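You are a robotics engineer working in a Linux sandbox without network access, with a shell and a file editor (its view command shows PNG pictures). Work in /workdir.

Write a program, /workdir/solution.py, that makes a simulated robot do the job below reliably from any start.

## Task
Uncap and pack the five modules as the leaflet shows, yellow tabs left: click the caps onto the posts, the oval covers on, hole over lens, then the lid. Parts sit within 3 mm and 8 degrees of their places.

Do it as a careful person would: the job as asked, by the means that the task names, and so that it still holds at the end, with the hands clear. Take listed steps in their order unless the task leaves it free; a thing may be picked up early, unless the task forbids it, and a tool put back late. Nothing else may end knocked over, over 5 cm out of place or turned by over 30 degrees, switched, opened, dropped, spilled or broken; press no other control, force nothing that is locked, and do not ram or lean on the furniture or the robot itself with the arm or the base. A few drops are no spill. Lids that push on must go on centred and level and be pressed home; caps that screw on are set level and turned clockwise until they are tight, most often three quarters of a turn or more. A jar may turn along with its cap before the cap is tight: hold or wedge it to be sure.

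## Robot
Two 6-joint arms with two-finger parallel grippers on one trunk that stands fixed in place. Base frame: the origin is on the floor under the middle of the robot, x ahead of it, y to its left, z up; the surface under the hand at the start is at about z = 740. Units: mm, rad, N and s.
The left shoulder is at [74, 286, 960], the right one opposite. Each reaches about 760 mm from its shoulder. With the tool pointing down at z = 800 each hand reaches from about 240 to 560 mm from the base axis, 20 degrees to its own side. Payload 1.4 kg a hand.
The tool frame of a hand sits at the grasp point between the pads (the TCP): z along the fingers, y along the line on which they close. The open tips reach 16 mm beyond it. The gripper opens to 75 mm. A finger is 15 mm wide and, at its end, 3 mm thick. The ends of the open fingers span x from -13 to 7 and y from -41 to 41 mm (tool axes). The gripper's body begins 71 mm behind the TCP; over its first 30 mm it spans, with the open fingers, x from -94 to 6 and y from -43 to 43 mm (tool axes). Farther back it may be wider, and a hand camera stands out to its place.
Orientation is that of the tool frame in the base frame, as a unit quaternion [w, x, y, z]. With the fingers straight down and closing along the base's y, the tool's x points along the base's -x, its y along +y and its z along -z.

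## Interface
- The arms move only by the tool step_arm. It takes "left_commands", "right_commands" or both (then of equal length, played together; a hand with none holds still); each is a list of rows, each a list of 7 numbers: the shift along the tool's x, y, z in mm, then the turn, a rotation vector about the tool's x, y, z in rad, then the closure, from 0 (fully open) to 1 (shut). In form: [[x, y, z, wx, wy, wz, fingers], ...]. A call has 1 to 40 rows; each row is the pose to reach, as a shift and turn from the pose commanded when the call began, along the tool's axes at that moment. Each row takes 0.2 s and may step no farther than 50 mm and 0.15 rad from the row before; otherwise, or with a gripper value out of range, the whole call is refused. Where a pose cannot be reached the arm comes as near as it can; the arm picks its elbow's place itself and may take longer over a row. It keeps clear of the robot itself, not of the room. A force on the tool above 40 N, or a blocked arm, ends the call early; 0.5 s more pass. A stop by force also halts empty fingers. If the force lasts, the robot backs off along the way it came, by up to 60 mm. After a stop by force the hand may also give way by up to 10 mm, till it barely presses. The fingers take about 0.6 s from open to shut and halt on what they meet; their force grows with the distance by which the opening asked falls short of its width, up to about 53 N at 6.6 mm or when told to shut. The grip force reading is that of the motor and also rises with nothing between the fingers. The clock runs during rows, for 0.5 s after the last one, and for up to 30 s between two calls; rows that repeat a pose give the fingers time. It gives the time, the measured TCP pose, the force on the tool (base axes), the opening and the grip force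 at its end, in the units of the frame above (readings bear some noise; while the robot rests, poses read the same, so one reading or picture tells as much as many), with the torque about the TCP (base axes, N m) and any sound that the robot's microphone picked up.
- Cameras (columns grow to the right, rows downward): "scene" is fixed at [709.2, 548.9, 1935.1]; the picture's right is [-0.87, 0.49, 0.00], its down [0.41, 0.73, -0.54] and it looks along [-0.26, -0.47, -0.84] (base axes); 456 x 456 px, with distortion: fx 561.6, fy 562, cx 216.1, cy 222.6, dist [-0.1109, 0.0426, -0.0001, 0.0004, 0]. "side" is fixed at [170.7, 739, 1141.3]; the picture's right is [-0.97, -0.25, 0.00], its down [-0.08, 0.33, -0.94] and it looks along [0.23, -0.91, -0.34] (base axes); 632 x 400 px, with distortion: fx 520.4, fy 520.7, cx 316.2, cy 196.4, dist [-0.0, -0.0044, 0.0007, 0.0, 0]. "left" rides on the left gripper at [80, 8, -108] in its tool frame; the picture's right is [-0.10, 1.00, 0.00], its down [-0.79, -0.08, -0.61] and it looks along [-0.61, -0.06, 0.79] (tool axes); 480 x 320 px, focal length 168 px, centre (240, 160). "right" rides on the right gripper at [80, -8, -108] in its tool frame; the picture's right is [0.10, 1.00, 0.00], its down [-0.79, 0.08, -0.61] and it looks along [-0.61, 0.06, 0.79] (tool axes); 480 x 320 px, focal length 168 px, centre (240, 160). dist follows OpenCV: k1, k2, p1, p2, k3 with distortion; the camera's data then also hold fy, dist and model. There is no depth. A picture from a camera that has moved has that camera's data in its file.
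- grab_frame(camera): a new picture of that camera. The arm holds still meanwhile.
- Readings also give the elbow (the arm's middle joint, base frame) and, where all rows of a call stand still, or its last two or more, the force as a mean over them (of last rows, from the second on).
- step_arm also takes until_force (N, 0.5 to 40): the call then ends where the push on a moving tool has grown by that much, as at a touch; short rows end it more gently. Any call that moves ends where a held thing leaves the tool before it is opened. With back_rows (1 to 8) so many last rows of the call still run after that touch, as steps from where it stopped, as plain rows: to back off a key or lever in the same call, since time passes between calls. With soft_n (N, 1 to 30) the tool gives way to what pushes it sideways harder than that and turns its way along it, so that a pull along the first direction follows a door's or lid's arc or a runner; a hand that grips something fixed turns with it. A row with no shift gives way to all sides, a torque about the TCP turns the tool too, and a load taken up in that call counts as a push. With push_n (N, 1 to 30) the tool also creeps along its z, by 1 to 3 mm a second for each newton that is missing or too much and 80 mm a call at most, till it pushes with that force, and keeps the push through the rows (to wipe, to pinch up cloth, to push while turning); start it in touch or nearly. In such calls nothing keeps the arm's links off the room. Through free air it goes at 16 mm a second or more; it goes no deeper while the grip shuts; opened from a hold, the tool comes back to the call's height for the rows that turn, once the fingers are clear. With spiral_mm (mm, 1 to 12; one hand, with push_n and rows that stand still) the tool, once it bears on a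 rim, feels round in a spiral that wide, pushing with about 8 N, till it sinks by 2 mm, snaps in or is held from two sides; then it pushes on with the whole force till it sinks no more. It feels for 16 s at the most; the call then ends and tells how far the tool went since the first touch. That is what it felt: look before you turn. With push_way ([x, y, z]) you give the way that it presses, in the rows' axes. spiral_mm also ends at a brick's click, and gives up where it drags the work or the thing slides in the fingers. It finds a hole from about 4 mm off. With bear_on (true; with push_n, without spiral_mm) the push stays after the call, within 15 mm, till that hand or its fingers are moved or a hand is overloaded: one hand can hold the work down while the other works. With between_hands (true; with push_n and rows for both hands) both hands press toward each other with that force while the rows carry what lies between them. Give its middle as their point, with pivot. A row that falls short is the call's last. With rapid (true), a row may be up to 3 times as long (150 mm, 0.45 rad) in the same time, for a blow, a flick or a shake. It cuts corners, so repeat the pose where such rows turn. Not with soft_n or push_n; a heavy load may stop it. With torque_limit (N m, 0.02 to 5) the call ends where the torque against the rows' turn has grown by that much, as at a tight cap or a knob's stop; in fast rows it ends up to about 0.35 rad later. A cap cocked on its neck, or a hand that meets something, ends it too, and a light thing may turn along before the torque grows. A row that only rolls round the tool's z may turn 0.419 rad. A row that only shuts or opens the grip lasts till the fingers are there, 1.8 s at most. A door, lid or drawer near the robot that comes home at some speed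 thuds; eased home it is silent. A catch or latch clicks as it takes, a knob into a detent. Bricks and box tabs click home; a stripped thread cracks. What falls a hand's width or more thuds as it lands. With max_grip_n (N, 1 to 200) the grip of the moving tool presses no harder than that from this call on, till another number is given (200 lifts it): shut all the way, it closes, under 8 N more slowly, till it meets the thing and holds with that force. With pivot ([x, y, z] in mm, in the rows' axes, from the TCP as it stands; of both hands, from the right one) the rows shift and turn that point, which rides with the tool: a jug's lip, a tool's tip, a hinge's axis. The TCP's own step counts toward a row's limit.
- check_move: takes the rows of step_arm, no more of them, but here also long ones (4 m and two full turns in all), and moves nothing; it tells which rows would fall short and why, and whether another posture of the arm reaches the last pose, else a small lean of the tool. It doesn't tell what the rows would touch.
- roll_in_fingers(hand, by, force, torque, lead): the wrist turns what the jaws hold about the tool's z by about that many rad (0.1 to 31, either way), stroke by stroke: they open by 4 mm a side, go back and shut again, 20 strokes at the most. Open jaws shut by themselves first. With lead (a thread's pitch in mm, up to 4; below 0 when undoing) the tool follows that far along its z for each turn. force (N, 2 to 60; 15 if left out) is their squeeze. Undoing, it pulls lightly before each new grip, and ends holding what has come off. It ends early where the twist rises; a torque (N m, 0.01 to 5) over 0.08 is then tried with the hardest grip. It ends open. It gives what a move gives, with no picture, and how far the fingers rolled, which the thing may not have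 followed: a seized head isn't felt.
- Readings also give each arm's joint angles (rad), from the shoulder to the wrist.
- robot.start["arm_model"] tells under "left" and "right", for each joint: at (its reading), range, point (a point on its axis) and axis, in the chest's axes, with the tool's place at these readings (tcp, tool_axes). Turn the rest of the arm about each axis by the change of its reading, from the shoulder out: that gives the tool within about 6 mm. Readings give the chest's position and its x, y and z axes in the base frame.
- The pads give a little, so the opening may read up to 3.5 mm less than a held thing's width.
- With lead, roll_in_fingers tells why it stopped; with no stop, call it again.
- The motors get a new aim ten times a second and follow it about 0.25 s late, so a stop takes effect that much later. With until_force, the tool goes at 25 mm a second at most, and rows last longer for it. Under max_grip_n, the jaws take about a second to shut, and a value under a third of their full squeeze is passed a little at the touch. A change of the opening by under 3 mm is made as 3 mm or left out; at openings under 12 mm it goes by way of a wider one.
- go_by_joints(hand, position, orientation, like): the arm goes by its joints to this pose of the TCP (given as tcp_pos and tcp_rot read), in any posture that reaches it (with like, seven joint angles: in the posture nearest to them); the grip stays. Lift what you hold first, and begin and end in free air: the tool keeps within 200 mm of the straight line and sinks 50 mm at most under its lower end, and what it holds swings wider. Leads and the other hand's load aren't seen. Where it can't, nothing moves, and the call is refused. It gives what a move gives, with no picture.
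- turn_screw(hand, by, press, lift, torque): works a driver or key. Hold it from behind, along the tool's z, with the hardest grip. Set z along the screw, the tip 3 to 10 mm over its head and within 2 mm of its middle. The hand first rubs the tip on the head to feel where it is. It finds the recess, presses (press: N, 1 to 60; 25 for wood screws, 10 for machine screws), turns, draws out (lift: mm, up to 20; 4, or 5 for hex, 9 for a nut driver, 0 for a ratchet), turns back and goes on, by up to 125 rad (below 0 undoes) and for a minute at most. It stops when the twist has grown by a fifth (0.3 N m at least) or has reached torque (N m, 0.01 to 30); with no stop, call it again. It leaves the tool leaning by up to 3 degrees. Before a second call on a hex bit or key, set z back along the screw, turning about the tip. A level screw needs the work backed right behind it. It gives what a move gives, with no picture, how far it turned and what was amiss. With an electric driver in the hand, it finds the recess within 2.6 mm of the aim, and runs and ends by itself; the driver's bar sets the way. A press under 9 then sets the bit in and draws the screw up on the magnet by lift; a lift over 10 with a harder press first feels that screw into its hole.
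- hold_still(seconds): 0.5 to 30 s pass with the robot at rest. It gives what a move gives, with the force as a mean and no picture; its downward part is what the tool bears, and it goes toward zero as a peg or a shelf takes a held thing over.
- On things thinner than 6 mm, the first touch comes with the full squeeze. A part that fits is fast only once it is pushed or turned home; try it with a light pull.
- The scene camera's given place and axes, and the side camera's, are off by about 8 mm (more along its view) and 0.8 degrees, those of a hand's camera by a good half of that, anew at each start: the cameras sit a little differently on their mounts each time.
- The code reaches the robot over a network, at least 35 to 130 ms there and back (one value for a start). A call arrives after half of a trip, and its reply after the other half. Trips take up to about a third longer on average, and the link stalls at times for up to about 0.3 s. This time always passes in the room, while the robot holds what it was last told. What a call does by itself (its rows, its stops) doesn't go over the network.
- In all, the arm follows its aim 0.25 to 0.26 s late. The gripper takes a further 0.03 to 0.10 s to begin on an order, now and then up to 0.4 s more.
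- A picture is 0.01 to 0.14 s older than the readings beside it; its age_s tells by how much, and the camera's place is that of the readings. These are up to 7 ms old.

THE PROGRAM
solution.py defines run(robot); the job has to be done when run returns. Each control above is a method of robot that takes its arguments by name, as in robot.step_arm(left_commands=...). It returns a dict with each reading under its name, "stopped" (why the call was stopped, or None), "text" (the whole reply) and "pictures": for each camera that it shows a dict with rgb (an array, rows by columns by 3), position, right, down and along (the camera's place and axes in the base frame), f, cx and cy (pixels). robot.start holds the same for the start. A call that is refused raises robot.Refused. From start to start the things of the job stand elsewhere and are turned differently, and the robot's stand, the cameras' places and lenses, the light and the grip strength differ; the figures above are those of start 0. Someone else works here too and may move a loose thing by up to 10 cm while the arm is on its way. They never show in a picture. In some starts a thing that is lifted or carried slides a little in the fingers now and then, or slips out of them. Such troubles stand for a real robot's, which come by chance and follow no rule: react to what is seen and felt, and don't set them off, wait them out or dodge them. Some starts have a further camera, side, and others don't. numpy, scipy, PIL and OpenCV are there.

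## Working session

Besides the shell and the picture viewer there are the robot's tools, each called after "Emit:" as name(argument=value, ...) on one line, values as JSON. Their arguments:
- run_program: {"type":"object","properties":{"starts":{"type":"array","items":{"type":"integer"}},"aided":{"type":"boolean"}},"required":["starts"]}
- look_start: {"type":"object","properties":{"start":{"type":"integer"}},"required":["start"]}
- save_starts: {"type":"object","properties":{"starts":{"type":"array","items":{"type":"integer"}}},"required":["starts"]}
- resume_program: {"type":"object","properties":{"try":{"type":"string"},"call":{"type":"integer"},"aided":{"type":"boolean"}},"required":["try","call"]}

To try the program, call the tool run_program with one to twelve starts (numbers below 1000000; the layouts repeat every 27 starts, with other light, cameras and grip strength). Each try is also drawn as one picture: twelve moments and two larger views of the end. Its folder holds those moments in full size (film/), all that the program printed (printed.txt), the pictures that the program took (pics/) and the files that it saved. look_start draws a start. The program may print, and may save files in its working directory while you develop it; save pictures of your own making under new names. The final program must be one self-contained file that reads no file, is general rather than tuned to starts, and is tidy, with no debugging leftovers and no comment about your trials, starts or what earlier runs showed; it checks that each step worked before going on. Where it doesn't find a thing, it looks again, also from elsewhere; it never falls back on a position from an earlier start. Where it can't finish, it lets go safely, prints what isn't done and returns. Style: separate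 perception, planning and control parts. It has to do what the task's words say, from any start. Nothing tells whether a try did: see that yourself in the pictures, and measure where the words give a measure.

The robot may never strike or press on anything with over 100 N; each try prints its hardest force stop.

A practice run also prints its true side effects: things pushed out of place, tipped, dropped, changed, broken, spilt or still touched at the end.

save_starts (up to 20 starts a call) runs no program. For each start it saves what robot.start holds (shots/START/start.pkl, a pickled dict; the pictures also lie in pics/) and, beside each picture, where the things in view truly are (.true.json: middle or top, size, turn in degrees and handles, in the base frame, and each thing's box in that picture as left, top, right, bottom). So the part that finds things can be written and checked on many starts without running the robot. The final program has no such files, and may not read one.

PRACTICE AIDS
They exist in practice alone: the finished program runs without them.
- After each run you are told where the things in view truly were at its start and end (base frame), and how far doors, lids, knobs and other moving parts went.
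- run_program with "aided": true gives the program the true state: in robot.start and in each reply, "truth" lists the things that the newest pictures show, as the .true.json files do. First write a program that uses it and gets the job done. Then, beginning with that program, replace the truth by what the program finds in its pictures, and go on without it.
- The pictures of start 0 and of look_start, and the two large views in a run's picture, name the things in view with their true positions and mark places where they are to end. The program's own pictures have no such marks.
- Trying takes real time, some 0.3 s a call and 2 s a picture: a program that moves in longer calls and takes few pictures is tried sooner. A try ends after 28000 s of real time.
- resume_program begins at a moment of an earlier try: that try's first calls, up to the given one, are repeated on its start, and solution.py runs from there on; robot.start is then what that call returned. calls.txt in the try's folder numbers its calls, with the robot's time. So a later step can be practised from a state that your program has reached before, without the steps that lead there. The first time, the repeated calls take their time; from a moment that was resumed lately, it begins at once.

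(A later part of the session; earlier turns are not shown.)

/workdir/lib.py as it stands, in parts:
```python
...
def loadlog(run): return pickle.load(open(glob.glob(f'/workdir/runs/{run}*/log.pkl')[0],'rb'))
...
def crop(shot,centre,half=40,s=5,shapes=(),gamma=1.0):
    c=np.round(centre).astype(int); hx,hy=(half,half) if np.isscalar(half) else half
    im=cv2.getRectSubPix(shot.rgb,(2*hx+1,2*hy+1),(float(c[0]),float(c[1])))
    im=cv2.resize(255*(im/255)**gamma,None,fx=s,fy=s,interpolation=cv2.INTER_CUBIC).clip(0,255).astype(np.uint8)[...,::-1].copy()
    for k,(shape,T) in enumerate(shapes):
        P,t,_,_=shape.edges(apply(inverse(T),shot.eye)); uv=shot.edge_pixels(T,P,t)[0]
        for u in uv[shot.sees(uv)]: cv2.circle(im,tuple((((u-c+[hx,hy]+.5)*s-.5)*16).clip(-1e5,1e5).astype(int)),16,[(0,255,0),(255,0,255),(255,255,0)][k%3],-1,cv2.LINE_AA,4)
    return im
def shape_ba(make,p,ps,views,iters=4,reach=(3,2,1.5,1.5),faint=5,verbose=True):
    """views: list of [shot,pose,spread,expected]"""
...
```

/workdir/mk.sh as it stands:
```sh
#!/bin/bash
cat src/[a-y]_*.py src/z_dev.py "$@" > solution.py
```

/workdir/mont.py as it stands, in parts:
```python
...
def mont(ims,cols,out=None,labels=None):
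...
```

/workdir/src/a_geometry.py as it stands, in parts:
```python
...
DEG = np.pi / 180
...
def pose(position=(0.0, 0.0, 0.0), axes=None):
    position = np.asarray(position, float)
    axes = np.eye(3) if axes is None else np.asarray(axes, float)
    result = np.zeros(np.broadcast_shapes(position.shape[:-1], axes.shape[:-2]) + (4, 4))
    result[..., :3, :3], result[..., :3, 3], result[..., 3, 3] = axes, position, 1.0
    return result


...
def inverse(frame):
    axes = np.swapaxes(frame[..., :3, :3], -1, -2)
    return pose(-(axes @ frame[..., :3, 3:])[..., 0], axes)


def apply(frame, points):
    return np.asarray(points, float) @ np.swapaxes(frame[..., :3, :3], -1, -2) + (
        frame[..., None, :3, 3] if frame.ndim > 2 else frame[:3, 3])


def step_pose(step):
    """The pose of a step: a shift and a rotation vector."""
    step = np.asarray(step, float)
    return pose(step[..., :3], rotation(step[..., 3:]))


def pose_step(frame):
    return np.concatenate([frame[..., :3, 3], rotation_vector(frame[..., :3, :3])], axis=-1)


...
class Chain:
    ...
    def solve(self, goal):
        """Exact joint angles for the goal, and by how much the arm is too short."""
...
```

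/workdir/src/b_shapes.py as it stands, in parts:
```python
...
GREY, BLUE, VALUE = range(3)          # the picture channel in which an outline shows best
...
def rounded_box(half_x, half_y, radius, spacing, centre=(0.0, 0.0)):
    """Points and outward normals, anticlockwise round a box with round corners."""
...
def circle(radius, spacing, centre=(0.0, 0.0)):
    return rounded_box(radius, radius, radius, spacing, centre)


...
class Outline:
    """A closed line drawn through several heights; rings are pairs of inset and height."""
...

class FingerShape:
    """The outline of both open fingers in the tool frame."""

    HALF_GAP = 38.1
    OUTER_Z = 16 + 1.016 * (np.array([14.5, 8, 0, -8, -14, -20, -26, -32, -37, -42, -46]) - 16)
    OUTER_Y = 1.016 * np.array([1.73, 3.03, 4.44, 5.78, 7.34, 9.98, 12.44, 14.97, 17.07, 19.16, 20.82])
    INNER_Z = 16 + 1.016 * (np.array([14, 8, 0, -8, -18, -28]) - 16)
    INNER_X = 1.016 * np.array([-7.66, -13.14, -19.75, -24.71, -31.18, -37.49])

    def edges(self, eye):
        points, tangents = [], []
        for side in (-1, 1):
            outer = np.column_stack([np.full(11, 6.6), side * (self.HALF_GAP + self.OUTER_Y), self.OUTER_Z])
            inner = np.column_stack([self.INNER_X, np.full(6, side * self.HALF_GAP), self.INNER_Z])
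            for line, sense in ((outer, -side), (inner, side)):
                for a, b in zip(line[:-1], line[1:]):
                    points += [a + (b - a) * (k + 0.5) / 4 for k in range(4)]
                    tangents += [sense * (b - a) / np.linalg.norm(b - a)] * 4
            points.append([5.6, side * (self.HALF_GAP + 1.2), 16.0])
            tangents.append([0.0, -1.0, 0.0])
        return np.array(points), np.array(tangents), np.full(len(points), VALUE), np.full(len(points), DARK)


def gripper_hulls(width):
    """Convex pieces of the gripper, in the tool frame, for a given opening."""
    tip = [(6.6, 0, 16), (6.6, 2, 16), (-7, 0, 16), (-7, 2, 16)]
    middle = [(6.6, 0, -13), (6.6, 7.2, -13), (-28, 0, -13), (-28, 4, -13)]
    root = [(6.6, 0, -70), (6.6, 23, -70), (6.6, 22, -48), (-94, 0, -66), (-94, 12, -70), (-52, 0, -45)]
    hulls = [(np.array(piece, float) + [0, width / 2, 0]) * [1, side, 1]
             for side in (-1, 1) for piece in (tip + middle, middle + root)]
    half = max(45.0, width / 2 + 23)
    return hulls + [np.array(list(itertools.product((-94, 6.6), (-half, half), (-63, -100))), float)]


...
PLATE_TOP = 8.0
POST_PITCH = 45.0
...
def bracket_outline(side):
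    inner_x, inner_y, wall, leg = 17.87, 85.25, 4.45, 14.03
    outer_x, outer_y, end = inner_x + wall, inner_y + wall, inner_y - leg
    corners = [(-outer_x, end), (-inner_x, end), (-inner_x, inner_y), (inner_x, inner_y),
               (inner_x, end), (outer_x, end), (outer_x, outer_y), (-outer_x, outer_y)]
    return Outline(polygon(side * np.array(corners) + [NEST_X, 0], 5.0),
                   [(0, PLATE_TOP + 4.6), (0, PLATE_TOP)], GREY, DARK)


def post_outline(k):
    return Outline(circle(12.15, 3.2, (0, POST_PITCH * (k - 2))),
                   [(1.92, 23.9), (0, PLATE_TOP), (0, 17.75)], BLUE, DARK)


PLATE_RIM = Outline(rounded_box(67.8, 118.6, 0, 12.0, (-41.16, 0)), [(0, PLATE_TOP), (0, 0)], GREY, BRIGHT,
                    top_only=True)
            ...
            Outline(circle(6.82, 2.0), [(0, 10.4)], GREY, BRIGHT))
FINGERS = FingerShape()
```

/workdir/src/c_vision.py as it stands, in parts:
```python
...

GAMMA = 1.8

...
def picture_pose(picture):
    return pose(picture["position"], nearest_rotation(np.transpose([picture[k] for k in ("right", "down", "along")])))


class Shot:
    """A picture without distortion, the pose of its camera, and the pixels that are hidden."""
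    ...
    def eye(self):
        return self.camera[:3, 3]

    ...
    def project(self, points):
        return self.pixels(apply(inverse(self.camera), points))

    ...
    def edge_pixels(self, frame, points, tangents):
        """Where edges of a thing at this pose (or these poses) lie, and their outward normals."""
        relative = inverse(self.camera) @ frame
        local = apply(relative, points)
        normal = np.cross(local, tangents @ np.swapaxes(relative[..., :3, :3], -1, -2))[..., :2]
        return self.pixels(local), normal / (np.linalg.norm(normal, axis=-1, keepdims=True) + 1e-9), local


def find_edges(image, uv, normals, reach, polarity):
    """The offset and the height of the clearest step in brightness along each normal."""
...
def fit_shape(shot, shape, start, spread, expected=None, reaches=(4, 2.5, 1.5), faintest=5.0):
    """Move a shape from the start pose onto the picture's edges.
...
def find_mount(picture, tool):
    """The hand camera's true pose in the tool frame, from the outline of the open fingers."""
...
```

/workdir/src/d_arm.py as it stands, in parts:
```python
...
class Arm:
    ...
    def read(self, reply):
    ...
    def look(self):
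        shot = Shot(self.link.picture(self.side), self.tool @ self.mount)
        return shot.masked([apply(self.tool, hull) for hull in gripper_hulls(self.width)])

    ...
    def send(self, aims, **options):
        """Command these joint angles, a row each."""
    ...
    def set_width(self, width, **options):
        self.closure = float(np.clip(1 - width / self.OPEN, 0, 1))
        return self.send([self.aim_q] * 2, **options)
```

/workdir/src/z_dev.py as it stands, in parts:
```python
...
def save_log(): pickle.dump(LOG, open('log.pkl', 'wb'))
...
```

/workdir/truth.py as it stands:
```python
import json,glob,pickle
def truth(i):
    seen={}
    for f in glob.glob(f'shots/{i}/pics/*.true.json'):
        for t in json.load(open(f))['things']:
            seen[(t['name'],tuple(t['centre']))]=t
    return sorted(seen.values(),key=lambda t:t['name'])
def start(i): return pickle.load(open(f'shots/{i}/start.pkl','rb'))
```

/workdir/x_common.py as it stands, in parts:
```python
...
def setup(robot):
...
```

```bash
cd /workdir; sed -i 's/^GAMMA = 1.8/GAMMA = 2.2/' src/c_vision.py; python3 - <<'E'
s=open('src/b_shapes.py').read()
i=s.index('class FingerShape'); j=s.index('def gripper_hulls')
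s=s[:i]+'''class FingerShape:
    """The outline of both fingers in the tool frame, as the hand's own camera sees it."""

    OUTER_Z = [14.5, 8, 0, -8, -14, -20, -26, -32, -37, -42, -46]
    OUTER_Y = [1.73, 3.03, 4.44, 5.78, 7.34, 9.98, 12.44, 14.97, 17.07, 19.16, 20.82]
    INNER_Z = [14, 8, 0, -8, -18, -28]
    INNER_X = [-7.66, -13.14, -19.75, -24.71, -31.18, -37.49]
    TIP_Z = 16.0

    def __init__(self, width):
        self.width = width

    def edges(self, eye):
        points, tangents = [], []
        for side in (-1, 1):
            outer = np.column_stack([np.full(11, 6.5), side * (self.width / 2 + np.array(self.OUTER_Y)), self.OUTER_Z])
            inner = np.column_stack([self.INNER_X, np.full(6, side * self.width / 2), self.INNER_Z])
            for line, sense in ((outer, -side), (inner, side)):
                for a, b in zip(line[:-1], line[1:]):
                    points += [a + (b - a) * (k + 0.5) / 4 for k in range(4)]
                    tangents += [sense * (b - a) / np.linalg.norm(b - a)] * 4
            points.append([5.5, side * (self.width / 2 + 1.2), self.TIP_Z])
            tangents.append([0.0, -1.0, 0.0])
        return np.array(points), np.array(tangents), np.full(len(points), VALUE), np.full(len(points), DARK)


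'''+s[j:]
s=s.replace("FINGERS = FingerShape()","FINGERS = FingerShape(75.0)")
s=s.replace("17.87, 85.25, 4.45, 14.03","17.62, 85.02, 4.88, 14.03").replace("PLATE_TOP + 4.6","PLATE_TOP + 5.0")
s=s.replace("""    return Outline(circle(12.15, 3.2, (0, POST_PITCH * (k - 2))),
                   [(1.92, 23.9), (0, PLATE_TOP), (0, 17.75)], BLUE, DARK)""","""    return Outline(circle(12.62, 3.2, (0, POST_PITCH * (k - 2))),
                   [(4.1, PLATE_TOP + 17.85), (1.88, PLATE_TOP + 15.6), (0, PLATE_TOP + 9.1), (0, PLATE_TOP)],
                   BLUE, DARK, walls=True)""").replace("rounded_box(67.8, 118.6, 0, 12.0, (-41.16, 0))","rounded_box(67.64, 118.62, 0, 12.0, (-41.25, 0))")
open('src/b_shapes.py','w').write(s)
E
cat > s4.py <<'E'
from lib import *
V=[]; SP=[4,4,4,.006,.006,.006]
def rp(s,h): w,x,y,z=s[h+'_tcp_rot']; return pose(s[h+'_tcp_pos'],Rotation.from_quat([x,y,z,w]).as_matrix())
for i in range(27):
    s=start(i)
    for h in('left','right'):
        m,_=find_mount(s['pictures'][h],rp(s,h)); V.append([Shot(s['pictures'][h],np.eye(4)),inverse(m),SP,inverse(picture_pose(s['pictures'][h]))@rp(s,h)])
def make(p,w=75.):
    f=FingerShape(w); f.OUTER_Y=p[:11]; f.INNER_X=p[11:17]; f.TIP_Z=p[17]; return f
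F=FingerShape
p=shape_ba(make,F.OUTER_Y+F.INNER_X+[16],[.5]*11+[1]*6+[1],V,4,reach=(2,1.5))
E=np.array([(inverse(v[1])-inverse(v[3]))[:3,3] for v in V]); print('mean',E.mean(0),E.std(0))
for run,h in(('012','left'),('012','right'),('008','left'),('013','left')):
    s=start(0 if run=='008' else 24); P=[e for e in loadlog(run) if e['name']=='grab_frame' and h in e['reply']['pictures']]
    v=V[2*(0 if run=='008' else 24)+(h=='right')]
    for e in P:
        w=e['arms'][h]['width']
        if w>74 and e['n']%3: continue
        f=fit_shape(Shot(e['reply']['pictures'][h],np.eye(4)),make(p,w),v[1],[4,4,4,1e-4,1e-4,1e-4])
        if f.share>.75: print(run,h,e['n'],w,(inverse(f.pose)-inverse(v[1]))[:3,3],round(f.share,2))
E
python3 s4.py
```

```text
0 [  1.71   3.11   4.51   5.86   7.25   9.84  12.32  14.83  16.92  19.01  20.69  -7.54 -12.9  -19.71 -24.62 -31.08 -37.36  15.35] mad 0.10 share 0.99
3 [  1.57   3.09   4.48   5.84   7.15   9.71  12.2   14.72  16.81  18.9   20.58  -7.29 -12.57 -19.48 -24.39 -30.87 -37.12  14.89] mad 0.09 share 0.99
  sd [0.09 0.07 0.07 0.07 0.09 0.11 0.1  0.1  0.1  0.11 0.11 0.29 0.27 0.23 0.21 0.22 0.23 0.2 ]
mean [-0.57 -0.8  -0.18] [3.64 2.72 4.48]
012 left 21 75.2 [ 0.28  0.03 -0.49] 1.0
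012 left 27 75.2 [ 0.22  0.03 -0.37] 0.98
012 left 36 75.2 [ 0.22  0.03 -0.37] 0.99
012 left 39 42.0 [-0.84 -0.33  1.36] 1.0
012 left 41 42.0 [-0.87 -0.32  1.4 ] 0.95
012 left 46 42.0 [-0.81 -0.32  1.28] 0.98
012 left 49 23.2 [-1.68 -0.57  2.47] 0.89
012 left 52 23.2 [-1.65 -0.57  2.42] 0.92
012 left 58 23.2 [-1.57 -0.56  2.28] 0.91
012 left 61 23.2 [-1.53 -0.56  2.2 ] 0.91
012 left 64 23.2 [-1.45 -0.55  2.06] 0.89
012 left 68 23.2 [-1.43 -0.55  2.01] 0.82
012 left 71 23.2 [-1.51 -0.55  2.16] 0.85
012 left 79 23.2 [-1.71 -0.6   2.6 ] 0.89
012 right 3 75.2 [ 0.21 -0.03 -0.35] 0.98
012 right 9 75.2 [ 0.2  -0.04 -0.33] 1.0
012 right 18 75.2 [ 0.22 -0.03 -0.4 ] 1.0
008 left 3 75.0 [ 0.04  0.01 -0.15] 0.99
008 left 9 75.0 [ 0.06  0.01 -0.15] 0.95
008 left 18 75.0 [ 0.04  0.02 -0.14] 1.0
008 left 24 75.0 [ 0.04  0.01 -0.15] 1.0
008 left 36 45.1 [-0.51 -0.1   0.5 ] 0.92
008 left 44 45.1 [-0.4  -0.11  0.27] 0.93
008 left 46 23.5 [-1.75 -0.3   2.24] 0.95
008 left 48 23.5 [-1.75 -0.29  2.24] 0.94
008 left 50 23.5 [-1.74 -0.29  2.22] 0.84
013 left 84 23.2 [-1.75 -0.57  2.6 ] 0.89
013 left 86 23.2 [-1.55 -0.54  2.17] 0.88
013 left 94 23.2 [-1.58 -0.54  2.24] 0.89
013 left 98 23.2 [-1.64 -0.55  2.36] 0.89
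013 left 104 23.2 [-2.09 -0.61  3.09] 0.93
013 left 107 23.2 [-1.96 -0.6   2.85] 0.93
013 left 109 36.0 [-1.71 -0.47  2.74] 0.93
013 left 111 36.0 [-1.66 -0.46  2.65] 0.97
```

```bash
cd /workdir; cat > e8.py <<'E'
def run(robot):
    link, cal, arms = setup(robot)
    try:
        for a in arms.values():
            for w in (75, 55, 35, 18):
                a.set_width(w); a.send([a.aim_q] * 2); a.look()
    finally:
        save_log()
E
./mk.sh x_common.py e8.py
```

```text
(no output)
```

Emit:
run_program(starts=[1,2,5,12], aided=true)

```text
start 1: the program ran to its end; ended at 18 s after 24 calls; force stops 0; side effects: none; picture: runs/014_start1/film.png
truly, at the start (base frame, mm): blister strip middle [355.0, -409.0, 746.0], turned -92.0 degrees; sample module middle [396.0, 211.0, 758.0], turned -52.0 degrees; sample module middle [397.0, 106.0, 758.0], turned -147.0 degrees; sample module middle [337.0, 155.0, 758.0], turned 23.0 degrees; sample module middle [274.0, 204.0, 758.0], turned -107.0 degrees; sample module middle [275.0, 97.0, 758.0], turned 73.0 degrees; round transport cap middle [396.0, 211.0, 765.0], turned -52.0 degrees; oval face cover middle [470.0, -269.0, 745.0], turned 114.0 degrees; round transport cap middle [397.0, 106.0, 765.0], turned -147.0 degrees; oval face cover middle [449.0, -337.0, 753.0], turned 119.0 degrees; round transport cap middle [337.0, 155.0, 765.0], turned 23.0 degrees; oval face cover middle [496.0, -380.0, 753.0], turned 165.0 degrees; round transport cap middle [274.0, 204.0, 765.0], turned -107.0 degrees; oval face cover middle [430.0, -404.0, 753.0], turned -1.0 degrees; round transport cap middle [275.0, 97.0, 765.0], turned 73.0 degrees; oval face cover middle [692.0, -410.0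, 745.0], turned 45.0 degrees
truly, at the end (base frame, mm): blister strip middle [355.0, -409.0, 746.0], turned -92.0 degrees; sample module middle [396.0, 211.0, 758.0], turned -52.0 degrees; sample module middle [397.0, 106.0, 758.0], turned -147.0 degrees; sample module middle [337.0, 155.0, 758.0], turned 23.0 degrees; sample module middle [274.0, 204.0, 758.0], turned -107.0 degrees; sample module middle [275.0, 97.0, 758.0], turned 73.0 degrees; round transport cap middle [396.0, 211.0, 765.0], turned -52.0 degrees; oval face cover middle [470.0, -269.0, 745.0], turned 114.0 degrees; round transport cap middle [397.0, 106.0, 765.0], turned -147.0 degrees; oval face cover middle [449.0, -337.0, 753.0], turned 119.0 degrees; round transport cap middle [337.0, 155.0, 765.0], turned 23.0 degrees; oval face cover middle [496.0, -380.0, 753.0], turned 165.0 degrees; round transport cap middle [274.0, 204.0, 765.0], turned -107.0 degrees; oval face cover middle [430.0, -404.0, 753.0], turned -1.0 degrees; round transport cap middle [275.0, 97.0, 765.0], turned 73.0 degrees; oval face cover middle [692.0, -410.0, 745.0], turned 45.0 degrees

start 2: the program ran to its end; ended at 18 s after 24 calls; force stops 0; side effects: none; picture: runs/014_start2/film.png
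truly, at the start (base frame, mm): blister strip middle [353.0, -274.0, 746.0], turned -90.0 degrees; sample module middle [539.0, 374.0, 758.0], turned -53.0 degrees; sample module middle [538.0, 269.0, 758.0], turned -148.0 degrees; sample module middle [479.0, 319.0, 758.0], turned 22.0 degrees; sample module middle [417.0, 369.0, 758.0], turned -108.0 degrees; sample module middle [416.0, 262.0, 758.0], turned 72.0 degrees; round transport cap middle [539.0, 374.0, 765.0], turned -53.0 degrees; oval face cover middle [509.0, -182.0, 745.0], turned -47.0 degrees; round transport cap middle [538.0, 269.0, 765.0], turned -148.0 degrees; oval face cover middle [494.0, -329.0, 753.0], turned 4.0 degrees; round transport cap middle [479.0, 319.0, 765.0], turned 22.0 degrees; oval face cover middle [546.0, -310.0, 753.0], turned 71.0 degrees; round transport cap middle [417.0, 369.0, 765.0], turned -108.0 degrees; oval face cover middle [454.0, -404.0, 753.0], turned 170.0 degrees; round transport cap middle [416.0, 262.0, 765.0], turned 72.0 degrees; oval face cover middle [352.0, -340.0, 747.0], turned 53.0 degrees
truly, at the end (base frame, mm): blister strip middle [353.0, -274.0, 746.0], turned -90.0 degrees; sample module middle [539.0, 374.0, 758.0], turned -53.0 degrees; sample module middle [538.0, 269.0, 758.0], turned -148.0 degrees; sample module middle [479.0, 319.0, 758.0], turned 22.0 degrees; sample module middle [417.0, 369.0, 758.0], turned -108.0 degrees; sample module middle [416.0, 262.0, 758.0], turned 72.0 degrees; round transport cap middle [539.0, 374.0, 765.0], turned -53.0 degrees; oval face cover middle [509.0, -182.0, 745.0], turned -47.0 degrees; round transport cap middle [538.0, 269.0, 765.0], turned -148.0 degrees; oval face cover middle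 [494.0, -329.0, 753.0], turned 4.0 degrees; round transport cap middle [479.0, 319.0, 765.0], turned 22.0 degrees; oval face cover middle [546.0, -310.0, 753.0], turned 71.0 degrees; round transport cap middle [417.0, 369.0, 765.0], turned -108.0 degrees; oval face cover middle [454.0, -404.0, 753.0], turned 170.0 degrees; round transport cap middle [416.0, 262.0, 765.0], turned 72.0 degrees; oval face cover middle [352.0, -340.0, 747.0], turned 53.0 degrees

start 5: the program ran to its end; ended at 17 s after 24 calls; force stops 0; side effects: none; picture: runs/014_start5/film.png
truly, at the start (base frame, mm): blister strip middle [356.0, -287.0, 746.0], turned -90.0 degrees; sample module middle [416.0, 344.0, 758.0], turned -50.0 degrees; sample module middle [420.0, 239.0, 758.0], turned -145.0 degrees; sample module middle [358.0, 286.0, 758.0], turned 25.0 degrees; sample module middle [294.0, 333.0, 758.0], turned -105.0 degrees; sample module middle [299.0, 226.0, 758.0], turned 75.0 degrees; round transport cap middle [416.0, 344.0, 765.0], turned -50.0 degrees; oval face cover middle [544.0, -48.0, 745.0], turned 6.0 degrees; round transport cap middle [420.0, 239.0, 765.0], turned -145.0 degrees; oval face cover middle [432.0, -285.0, 753.0], turned -1.0 degrees; round transport cap middle [358.0, 286.0, 765.0], turned 25.0 degrees; oval face cover middle [610.0, -281.0, 745.0], turned 162.0 degrees; round transport cap middle [294.0, 333.0, 765.0], turned -105.0 degrees; oval face cover middle [582.0, -379.0, 745.0], turned -127.0 degrees; round transport cap middle [299.0, 226.0, 765.0], turned 75.0 degrees; oval face cover middle [427.0, -385.0, 753.0], turned -151.0 degrees
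truly, at the end (base frame, mm): blister strip middle [356.0, -287.0, 746.0], turned -90.0 degrees; sample module middle [416.0, 344.0, 758.0], turned -50.0 degrees; sample module middle [420.0, 239.0, 758.0], turned -145.0 degrees; sample module middle [358.0, 286.0, 758.0], turned 25.0 degrees; sample module middle [294.0, 333.0, 758.0], turned -105.0 degrees; sample module middle [299.0, 226.0, 758.0], turned 75.0 degrees; round transport cap middle [416.0, 344.0, 765.0], turned -50.0 degrees; oval face cover middle [544.0, -48.0, 745.0], turned 6.0 degrees; round transport cap middle [420.0, 239.0, 765.0], turned -145.0 degrees; oval face cover middle [432.0, -285.0, 753.0], turned -1.0 degrees; round transport cap middle [358.0, 286.0, 765.0], turned 25.0 degrees; oval face cover middle [610.0, -281.0, 745.0], turned 162.0 degrees; round transport cap middle [294.0, 333.0, 765.0], turned -105.0 degrees; oval face cover middle [582.0, -379.0, 745.0], turned -127.0 degrees; round transport cap middle [299.0, 226.0, 765.0], turned 75.0 degrees; oval face cover middle [427.0, -385.0, 753.0], turned -151.0 degrees

start 12: the program ran to its end; ended at 20 s after 24 calls; force stops 0; side effects: none; picture: runs/014_start12/film.png
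truly, at the start (base frame, mm): blister strip middle [307.0, -263.0, 746.0], turned 77.0 degrees; sample module middle [432.0, 474.0, 758.0], turned -41.0 degrees; sample module middle [454.0, 372.0, 758.0], turned -136.0 degrees; sample module middle [385.0, 408.0, 758.0], turned 34.0 degrees; sample module middle [314.0, 443.0, 758.0], turned -96.0 degrees; sample module middle [337.0, 338.0, 758.0], turned 84.0 degrees; round transport cap middle [432.0, 474.0, 765.0], turned -41.0 degrees; oval face cover middle [479.0, -121.0, 753.0], turned -133.0 degrees; round transport cap middle [454.0, 372.0, 765.0], turned -136.0 degrees; oval face cover middle [453.0, -255.0, 753.0], turned 12.0 degrees; round transport cap middle [385.0, 408.0, 765.0], turned 34.0 degrees; oval face cover middle [514.0, -223.0, 753.0], turned -89.0 degrees; round transport cap middle [314.0, 443.0, 765.0], turned -96.0 degrees; oval face cover middle [414.0, -371.0, 745.0], turned 79.0 degrees; round transport cap middle [337.0, 338.0, 765.0], turned 84.0 degrees; oval face cover middle [505.0, -385.0, 745.0], turned 165.0 degrees
truly, at the end (base frame, mm): blister strip middle [307.0, -263.0, 746.0], turned 77.0 degrees; sample module middle [432.0, 474.0, 758.0], turned -41.0 degrees; sample module middle [454.0, 372.0, 758.0], turned -136.0 degrees; sample module middle [385.0, 408.0, 758.0], turned 34.0 degrees; sample module middle [314.0, 443.0, 758.0], turned -96.0 degrees; sample module middle [337.0, 338.0, 758.0], turned 84.0 degrees; round transport cap middle [432.0, 474.0, 765.0], turned -41.0 degrees; oval face cover middle [479.0, -121.0, 753.0], turned -133.0 degrees; round transport cap middle [454.0, 372.0, 765.0], turned -136.0 degrees; oval face cover middle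 [453.0, -255.0, 753.0], turned 12.0 degrees; round transport cap middle [385.0, 408.0, 765.0], turned 34.0 degrees; oval face cover middle [514.0, -223.0, 753.0], turned -89.0 degrees; round transport cap middle [314.0, 443.0, 765.0], turned -96.0 degrees; oval face cover middle [414.0, -371.0, 745.0], turned 79.0 degrees; round transport cap middle [337.0, 338.0, 765.0], turned 84.0 degrees; oval face cover middle [505.0, -385.0, 745.0], turned 165.0 degrees
```

```bash
cd /workdir; cat > s5.py <<'E'
from lib import *
from scipy.optimize import least_squares
def rp(s,h): w,x,y,z=s[h+'_tcp_rot']; return pose(s[h+'_tcp_pos'],Rotation.from_quat([x,y,z,w]).as_matrix())
G=[]
for i in range(27):
    s=start(i)
    for h in('left','right'):
        m,_=find_mount(s['pictures'][h],rp(s,h)); g=dict(nom=inverse(rp(s,h))@picture_pose(s['pictures'][h]),shots=[(Shot(s['pictures'][h],np.eye(4)),75.)]); g['x']=pose_step(inverse(g['nom'])@m)
        if i in(1,2,5,12): g['shots']+=[(Shot(e['reply']['pictures'][h],np.eye(4)),e['arms'][h]['width']) for e in loadlog('014_start%d/'%i) if e['name']=='grab_frame' and h in e['reply']['pictures']]
        G.append(g)
print([w for _,w in G[2]['shots']])
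class FS(FingerShape):
    def edges(s,eye):
        P,t,c,p=FingerShape.edges(s,eye); n=len(P)//2; k=np.arange(len(P))%n; inner=(k>=40)&(k<60)
        P[inner,1]+=np.sign(P[inner,1])*(s.d[0]+s.d[1]*(16-P[inner,2])/30); return P,t,c,p
def make(p,w):
    f=FS(w); f.OUTER_Y=p[:11]; f.INNER_X=p[11:17]; f.TIP_Z=p[17]; f.d=p[18:20]; return f
F=FingerShape; p=np.array(F.OUTER_Y+F.INNER_X+[15.5,0,0]); p0=p.copy(); ps=np.array([3]*17+[1,2,2.]); sp=np.array([3,3,5,.005,.005,.005])
for it in range(8):
    H=np.diag(1/ps**2); gr=(p-p0)/ps**2; keep=[]; R={}
    for g in G:
        T=lambda x:inverse(g['nom']@step_pose(x)); Js=[];Jp=[];r=[];W=[]
        for sh,w in g['shots']:
            P,t,c,po=make(p,w).edges(0); uv,n,_=sh.edge_pixels(T(g['x']),P,t); o,h=find_edges(sh.channels[2],uv,n,2 if it<3 else 1.5,po)
            f=lambda pp,x:((sh.project(apply(T(x),make(pp,w).edges(0)[0]))-uv)*n).sum(1)
            Js.append(np.array([f(p+1e-3*e,g['x'])/1e-3 for e in np.eye(len(p))]).T); Jp.append(np.array([f(p,g['x']+1e-4*e)/1e-4 for e in np.eye(6)]).T); r.append(-o); W.append((h>8)/(1+(o/.5)**2)**2/.2**2); R.setdefault(round(w,-1),[]).append(o[h>8])
        Js,Jp,r,W=map(np.concatenate,(Js,Jp,r,W)); A=Jp.T@(Jp*W[:,None])+np.diag(1/sp**2); B=Js.T@(Jp*W[:,None]); gp=Jp.T@(W*r)+g['x']/sp**2
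        H=H+Js.T@(Js*W[:,None])-B@np.linalg.solve(A,B.T); gr=gr+Js.T@(W*r)-B@np.linalg.solve(A,gp); keep.append((A,B,gp))
    dp=-np.linalg.solve(H,gr); p=p+dp
    for g,(A,B,gp) in zip(G,keep): g['x']=g['x']-np.linalg.solve(A,gp+B.T@dp)
print(p,np.sqrt(np.diag(np.linalg.inv(H))),sep='\n'); print({k:round(1.48*np.median(abs(np.concatenate(v))),2) for k,v in R.items()})
X=np.array([g['x'] for g in G]); print(X.mean(0)[:3],X.std(0)[:3],X.std(0)[3:]/DEG)
g=G[2]; mont([crop(sh,[240,170],(110,60),3,[(make(p,w),inverse(g['nom']@step_pose(g['x'])))],.6) for sh,w in g['shots'][1:]],2,'v/a.png')
E
python3 s5.py
```

```text
Traceback (most recent call last):
  File "/workdir/s5.py", line 9, in <module>
    if i in(1,2,5,12): g['shots']+=[(Shot(e['reply']['pictures'][h],np.eye(4)),e['arms'][h]['width']) for e in loadlog('014_start%d/'%i) if e['name']=='grab_frame' and h in e['reply']['pictures']]
                                                                                                               ~~~~~~~^^^^^^^^^^^^^^^^^^
  File "/workdir/lib.py", line 5, in loadlog
    def loadlog(run): return pickle.load(open(glob.glob(f'/workdir/runs/{run}*/log.pkl')[0],'rb'))
                                              ~~~~~~~~~~~~~~~~~~~~~~~~~~~~~~~~~~~~~~~~~~^^^
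IndexError: list index out of range
```

View /workdir/v/a.png

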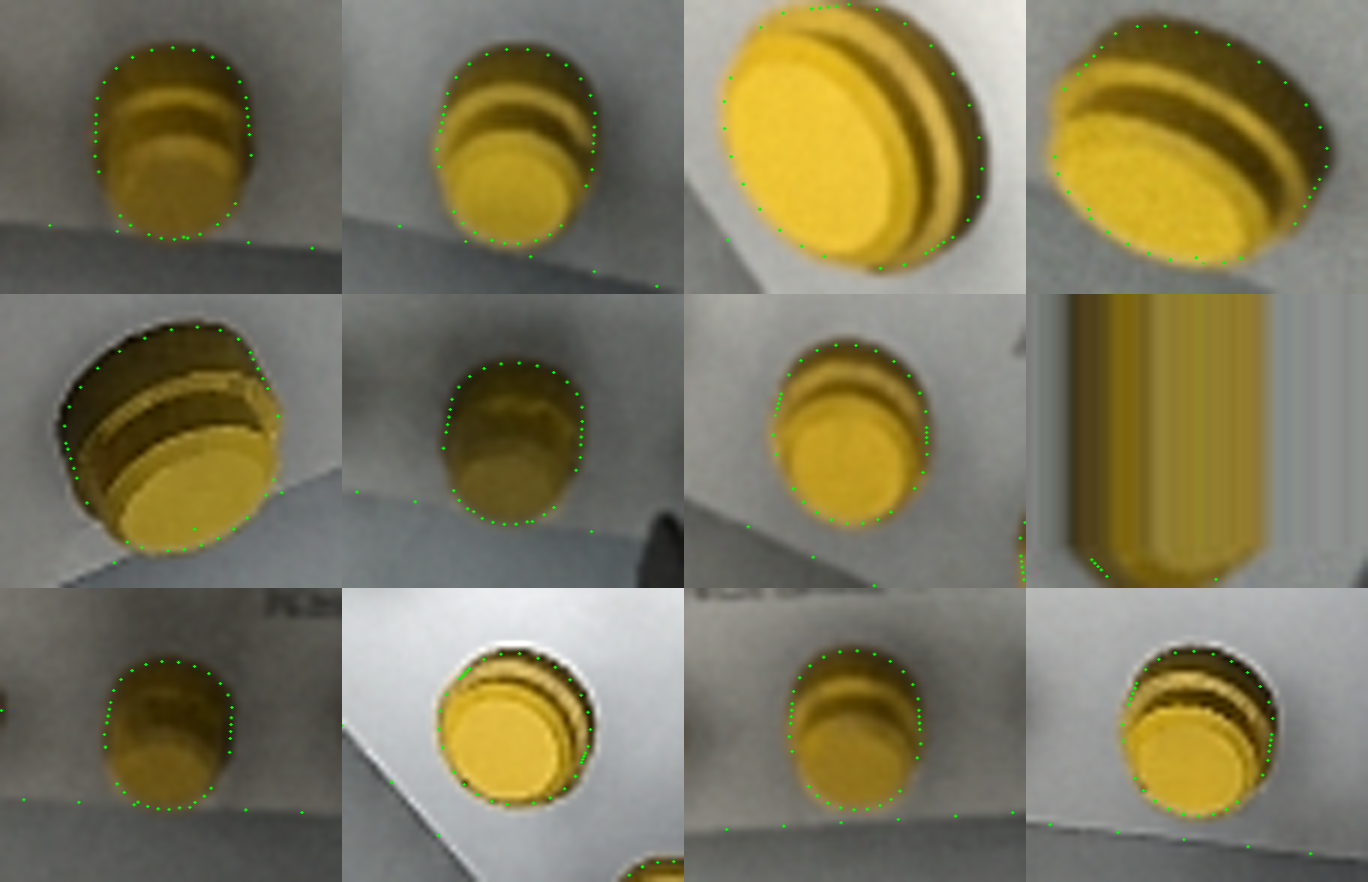

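```bash
cd /workdir && ls && wc -l src/*.py x_common.py lib.py && cat mk.sh
```

```text
a1.py
a2.py
a3.py
ba.py
devlib.py
e1.py
e2.py
e3.py
e4.py
e5.py
e6.py
e7.py
e8.py
edge.py
g1.py
g2.py
grip.pkl
h1.py
h2.py
k1.py
k2.pkl
k2.py
k3.py
k4.py
k5.py
lib.py
mk.sh
mont.py
p1.py
p2.py
pics
plate.pkl
plate2.pkl
plot.py
runs
s1.py
s2.py
s3.py
s4.py
s5.py
shots
solution.py
src
start0
t1.py
t2.py
truth.py
up.py
v
x_common.py
  188 src/a_geometry.py
  157 src/b_shapes.py
  223 src/c_vision.py
  257 src/d_arm.py
   31 src/z_dev.py
   80 x_common.py
   51 lib.py
  987 total
#!/bin/bash
cat src/[a-y]_*.py src/z_dev.py "$@" > solution.py
```

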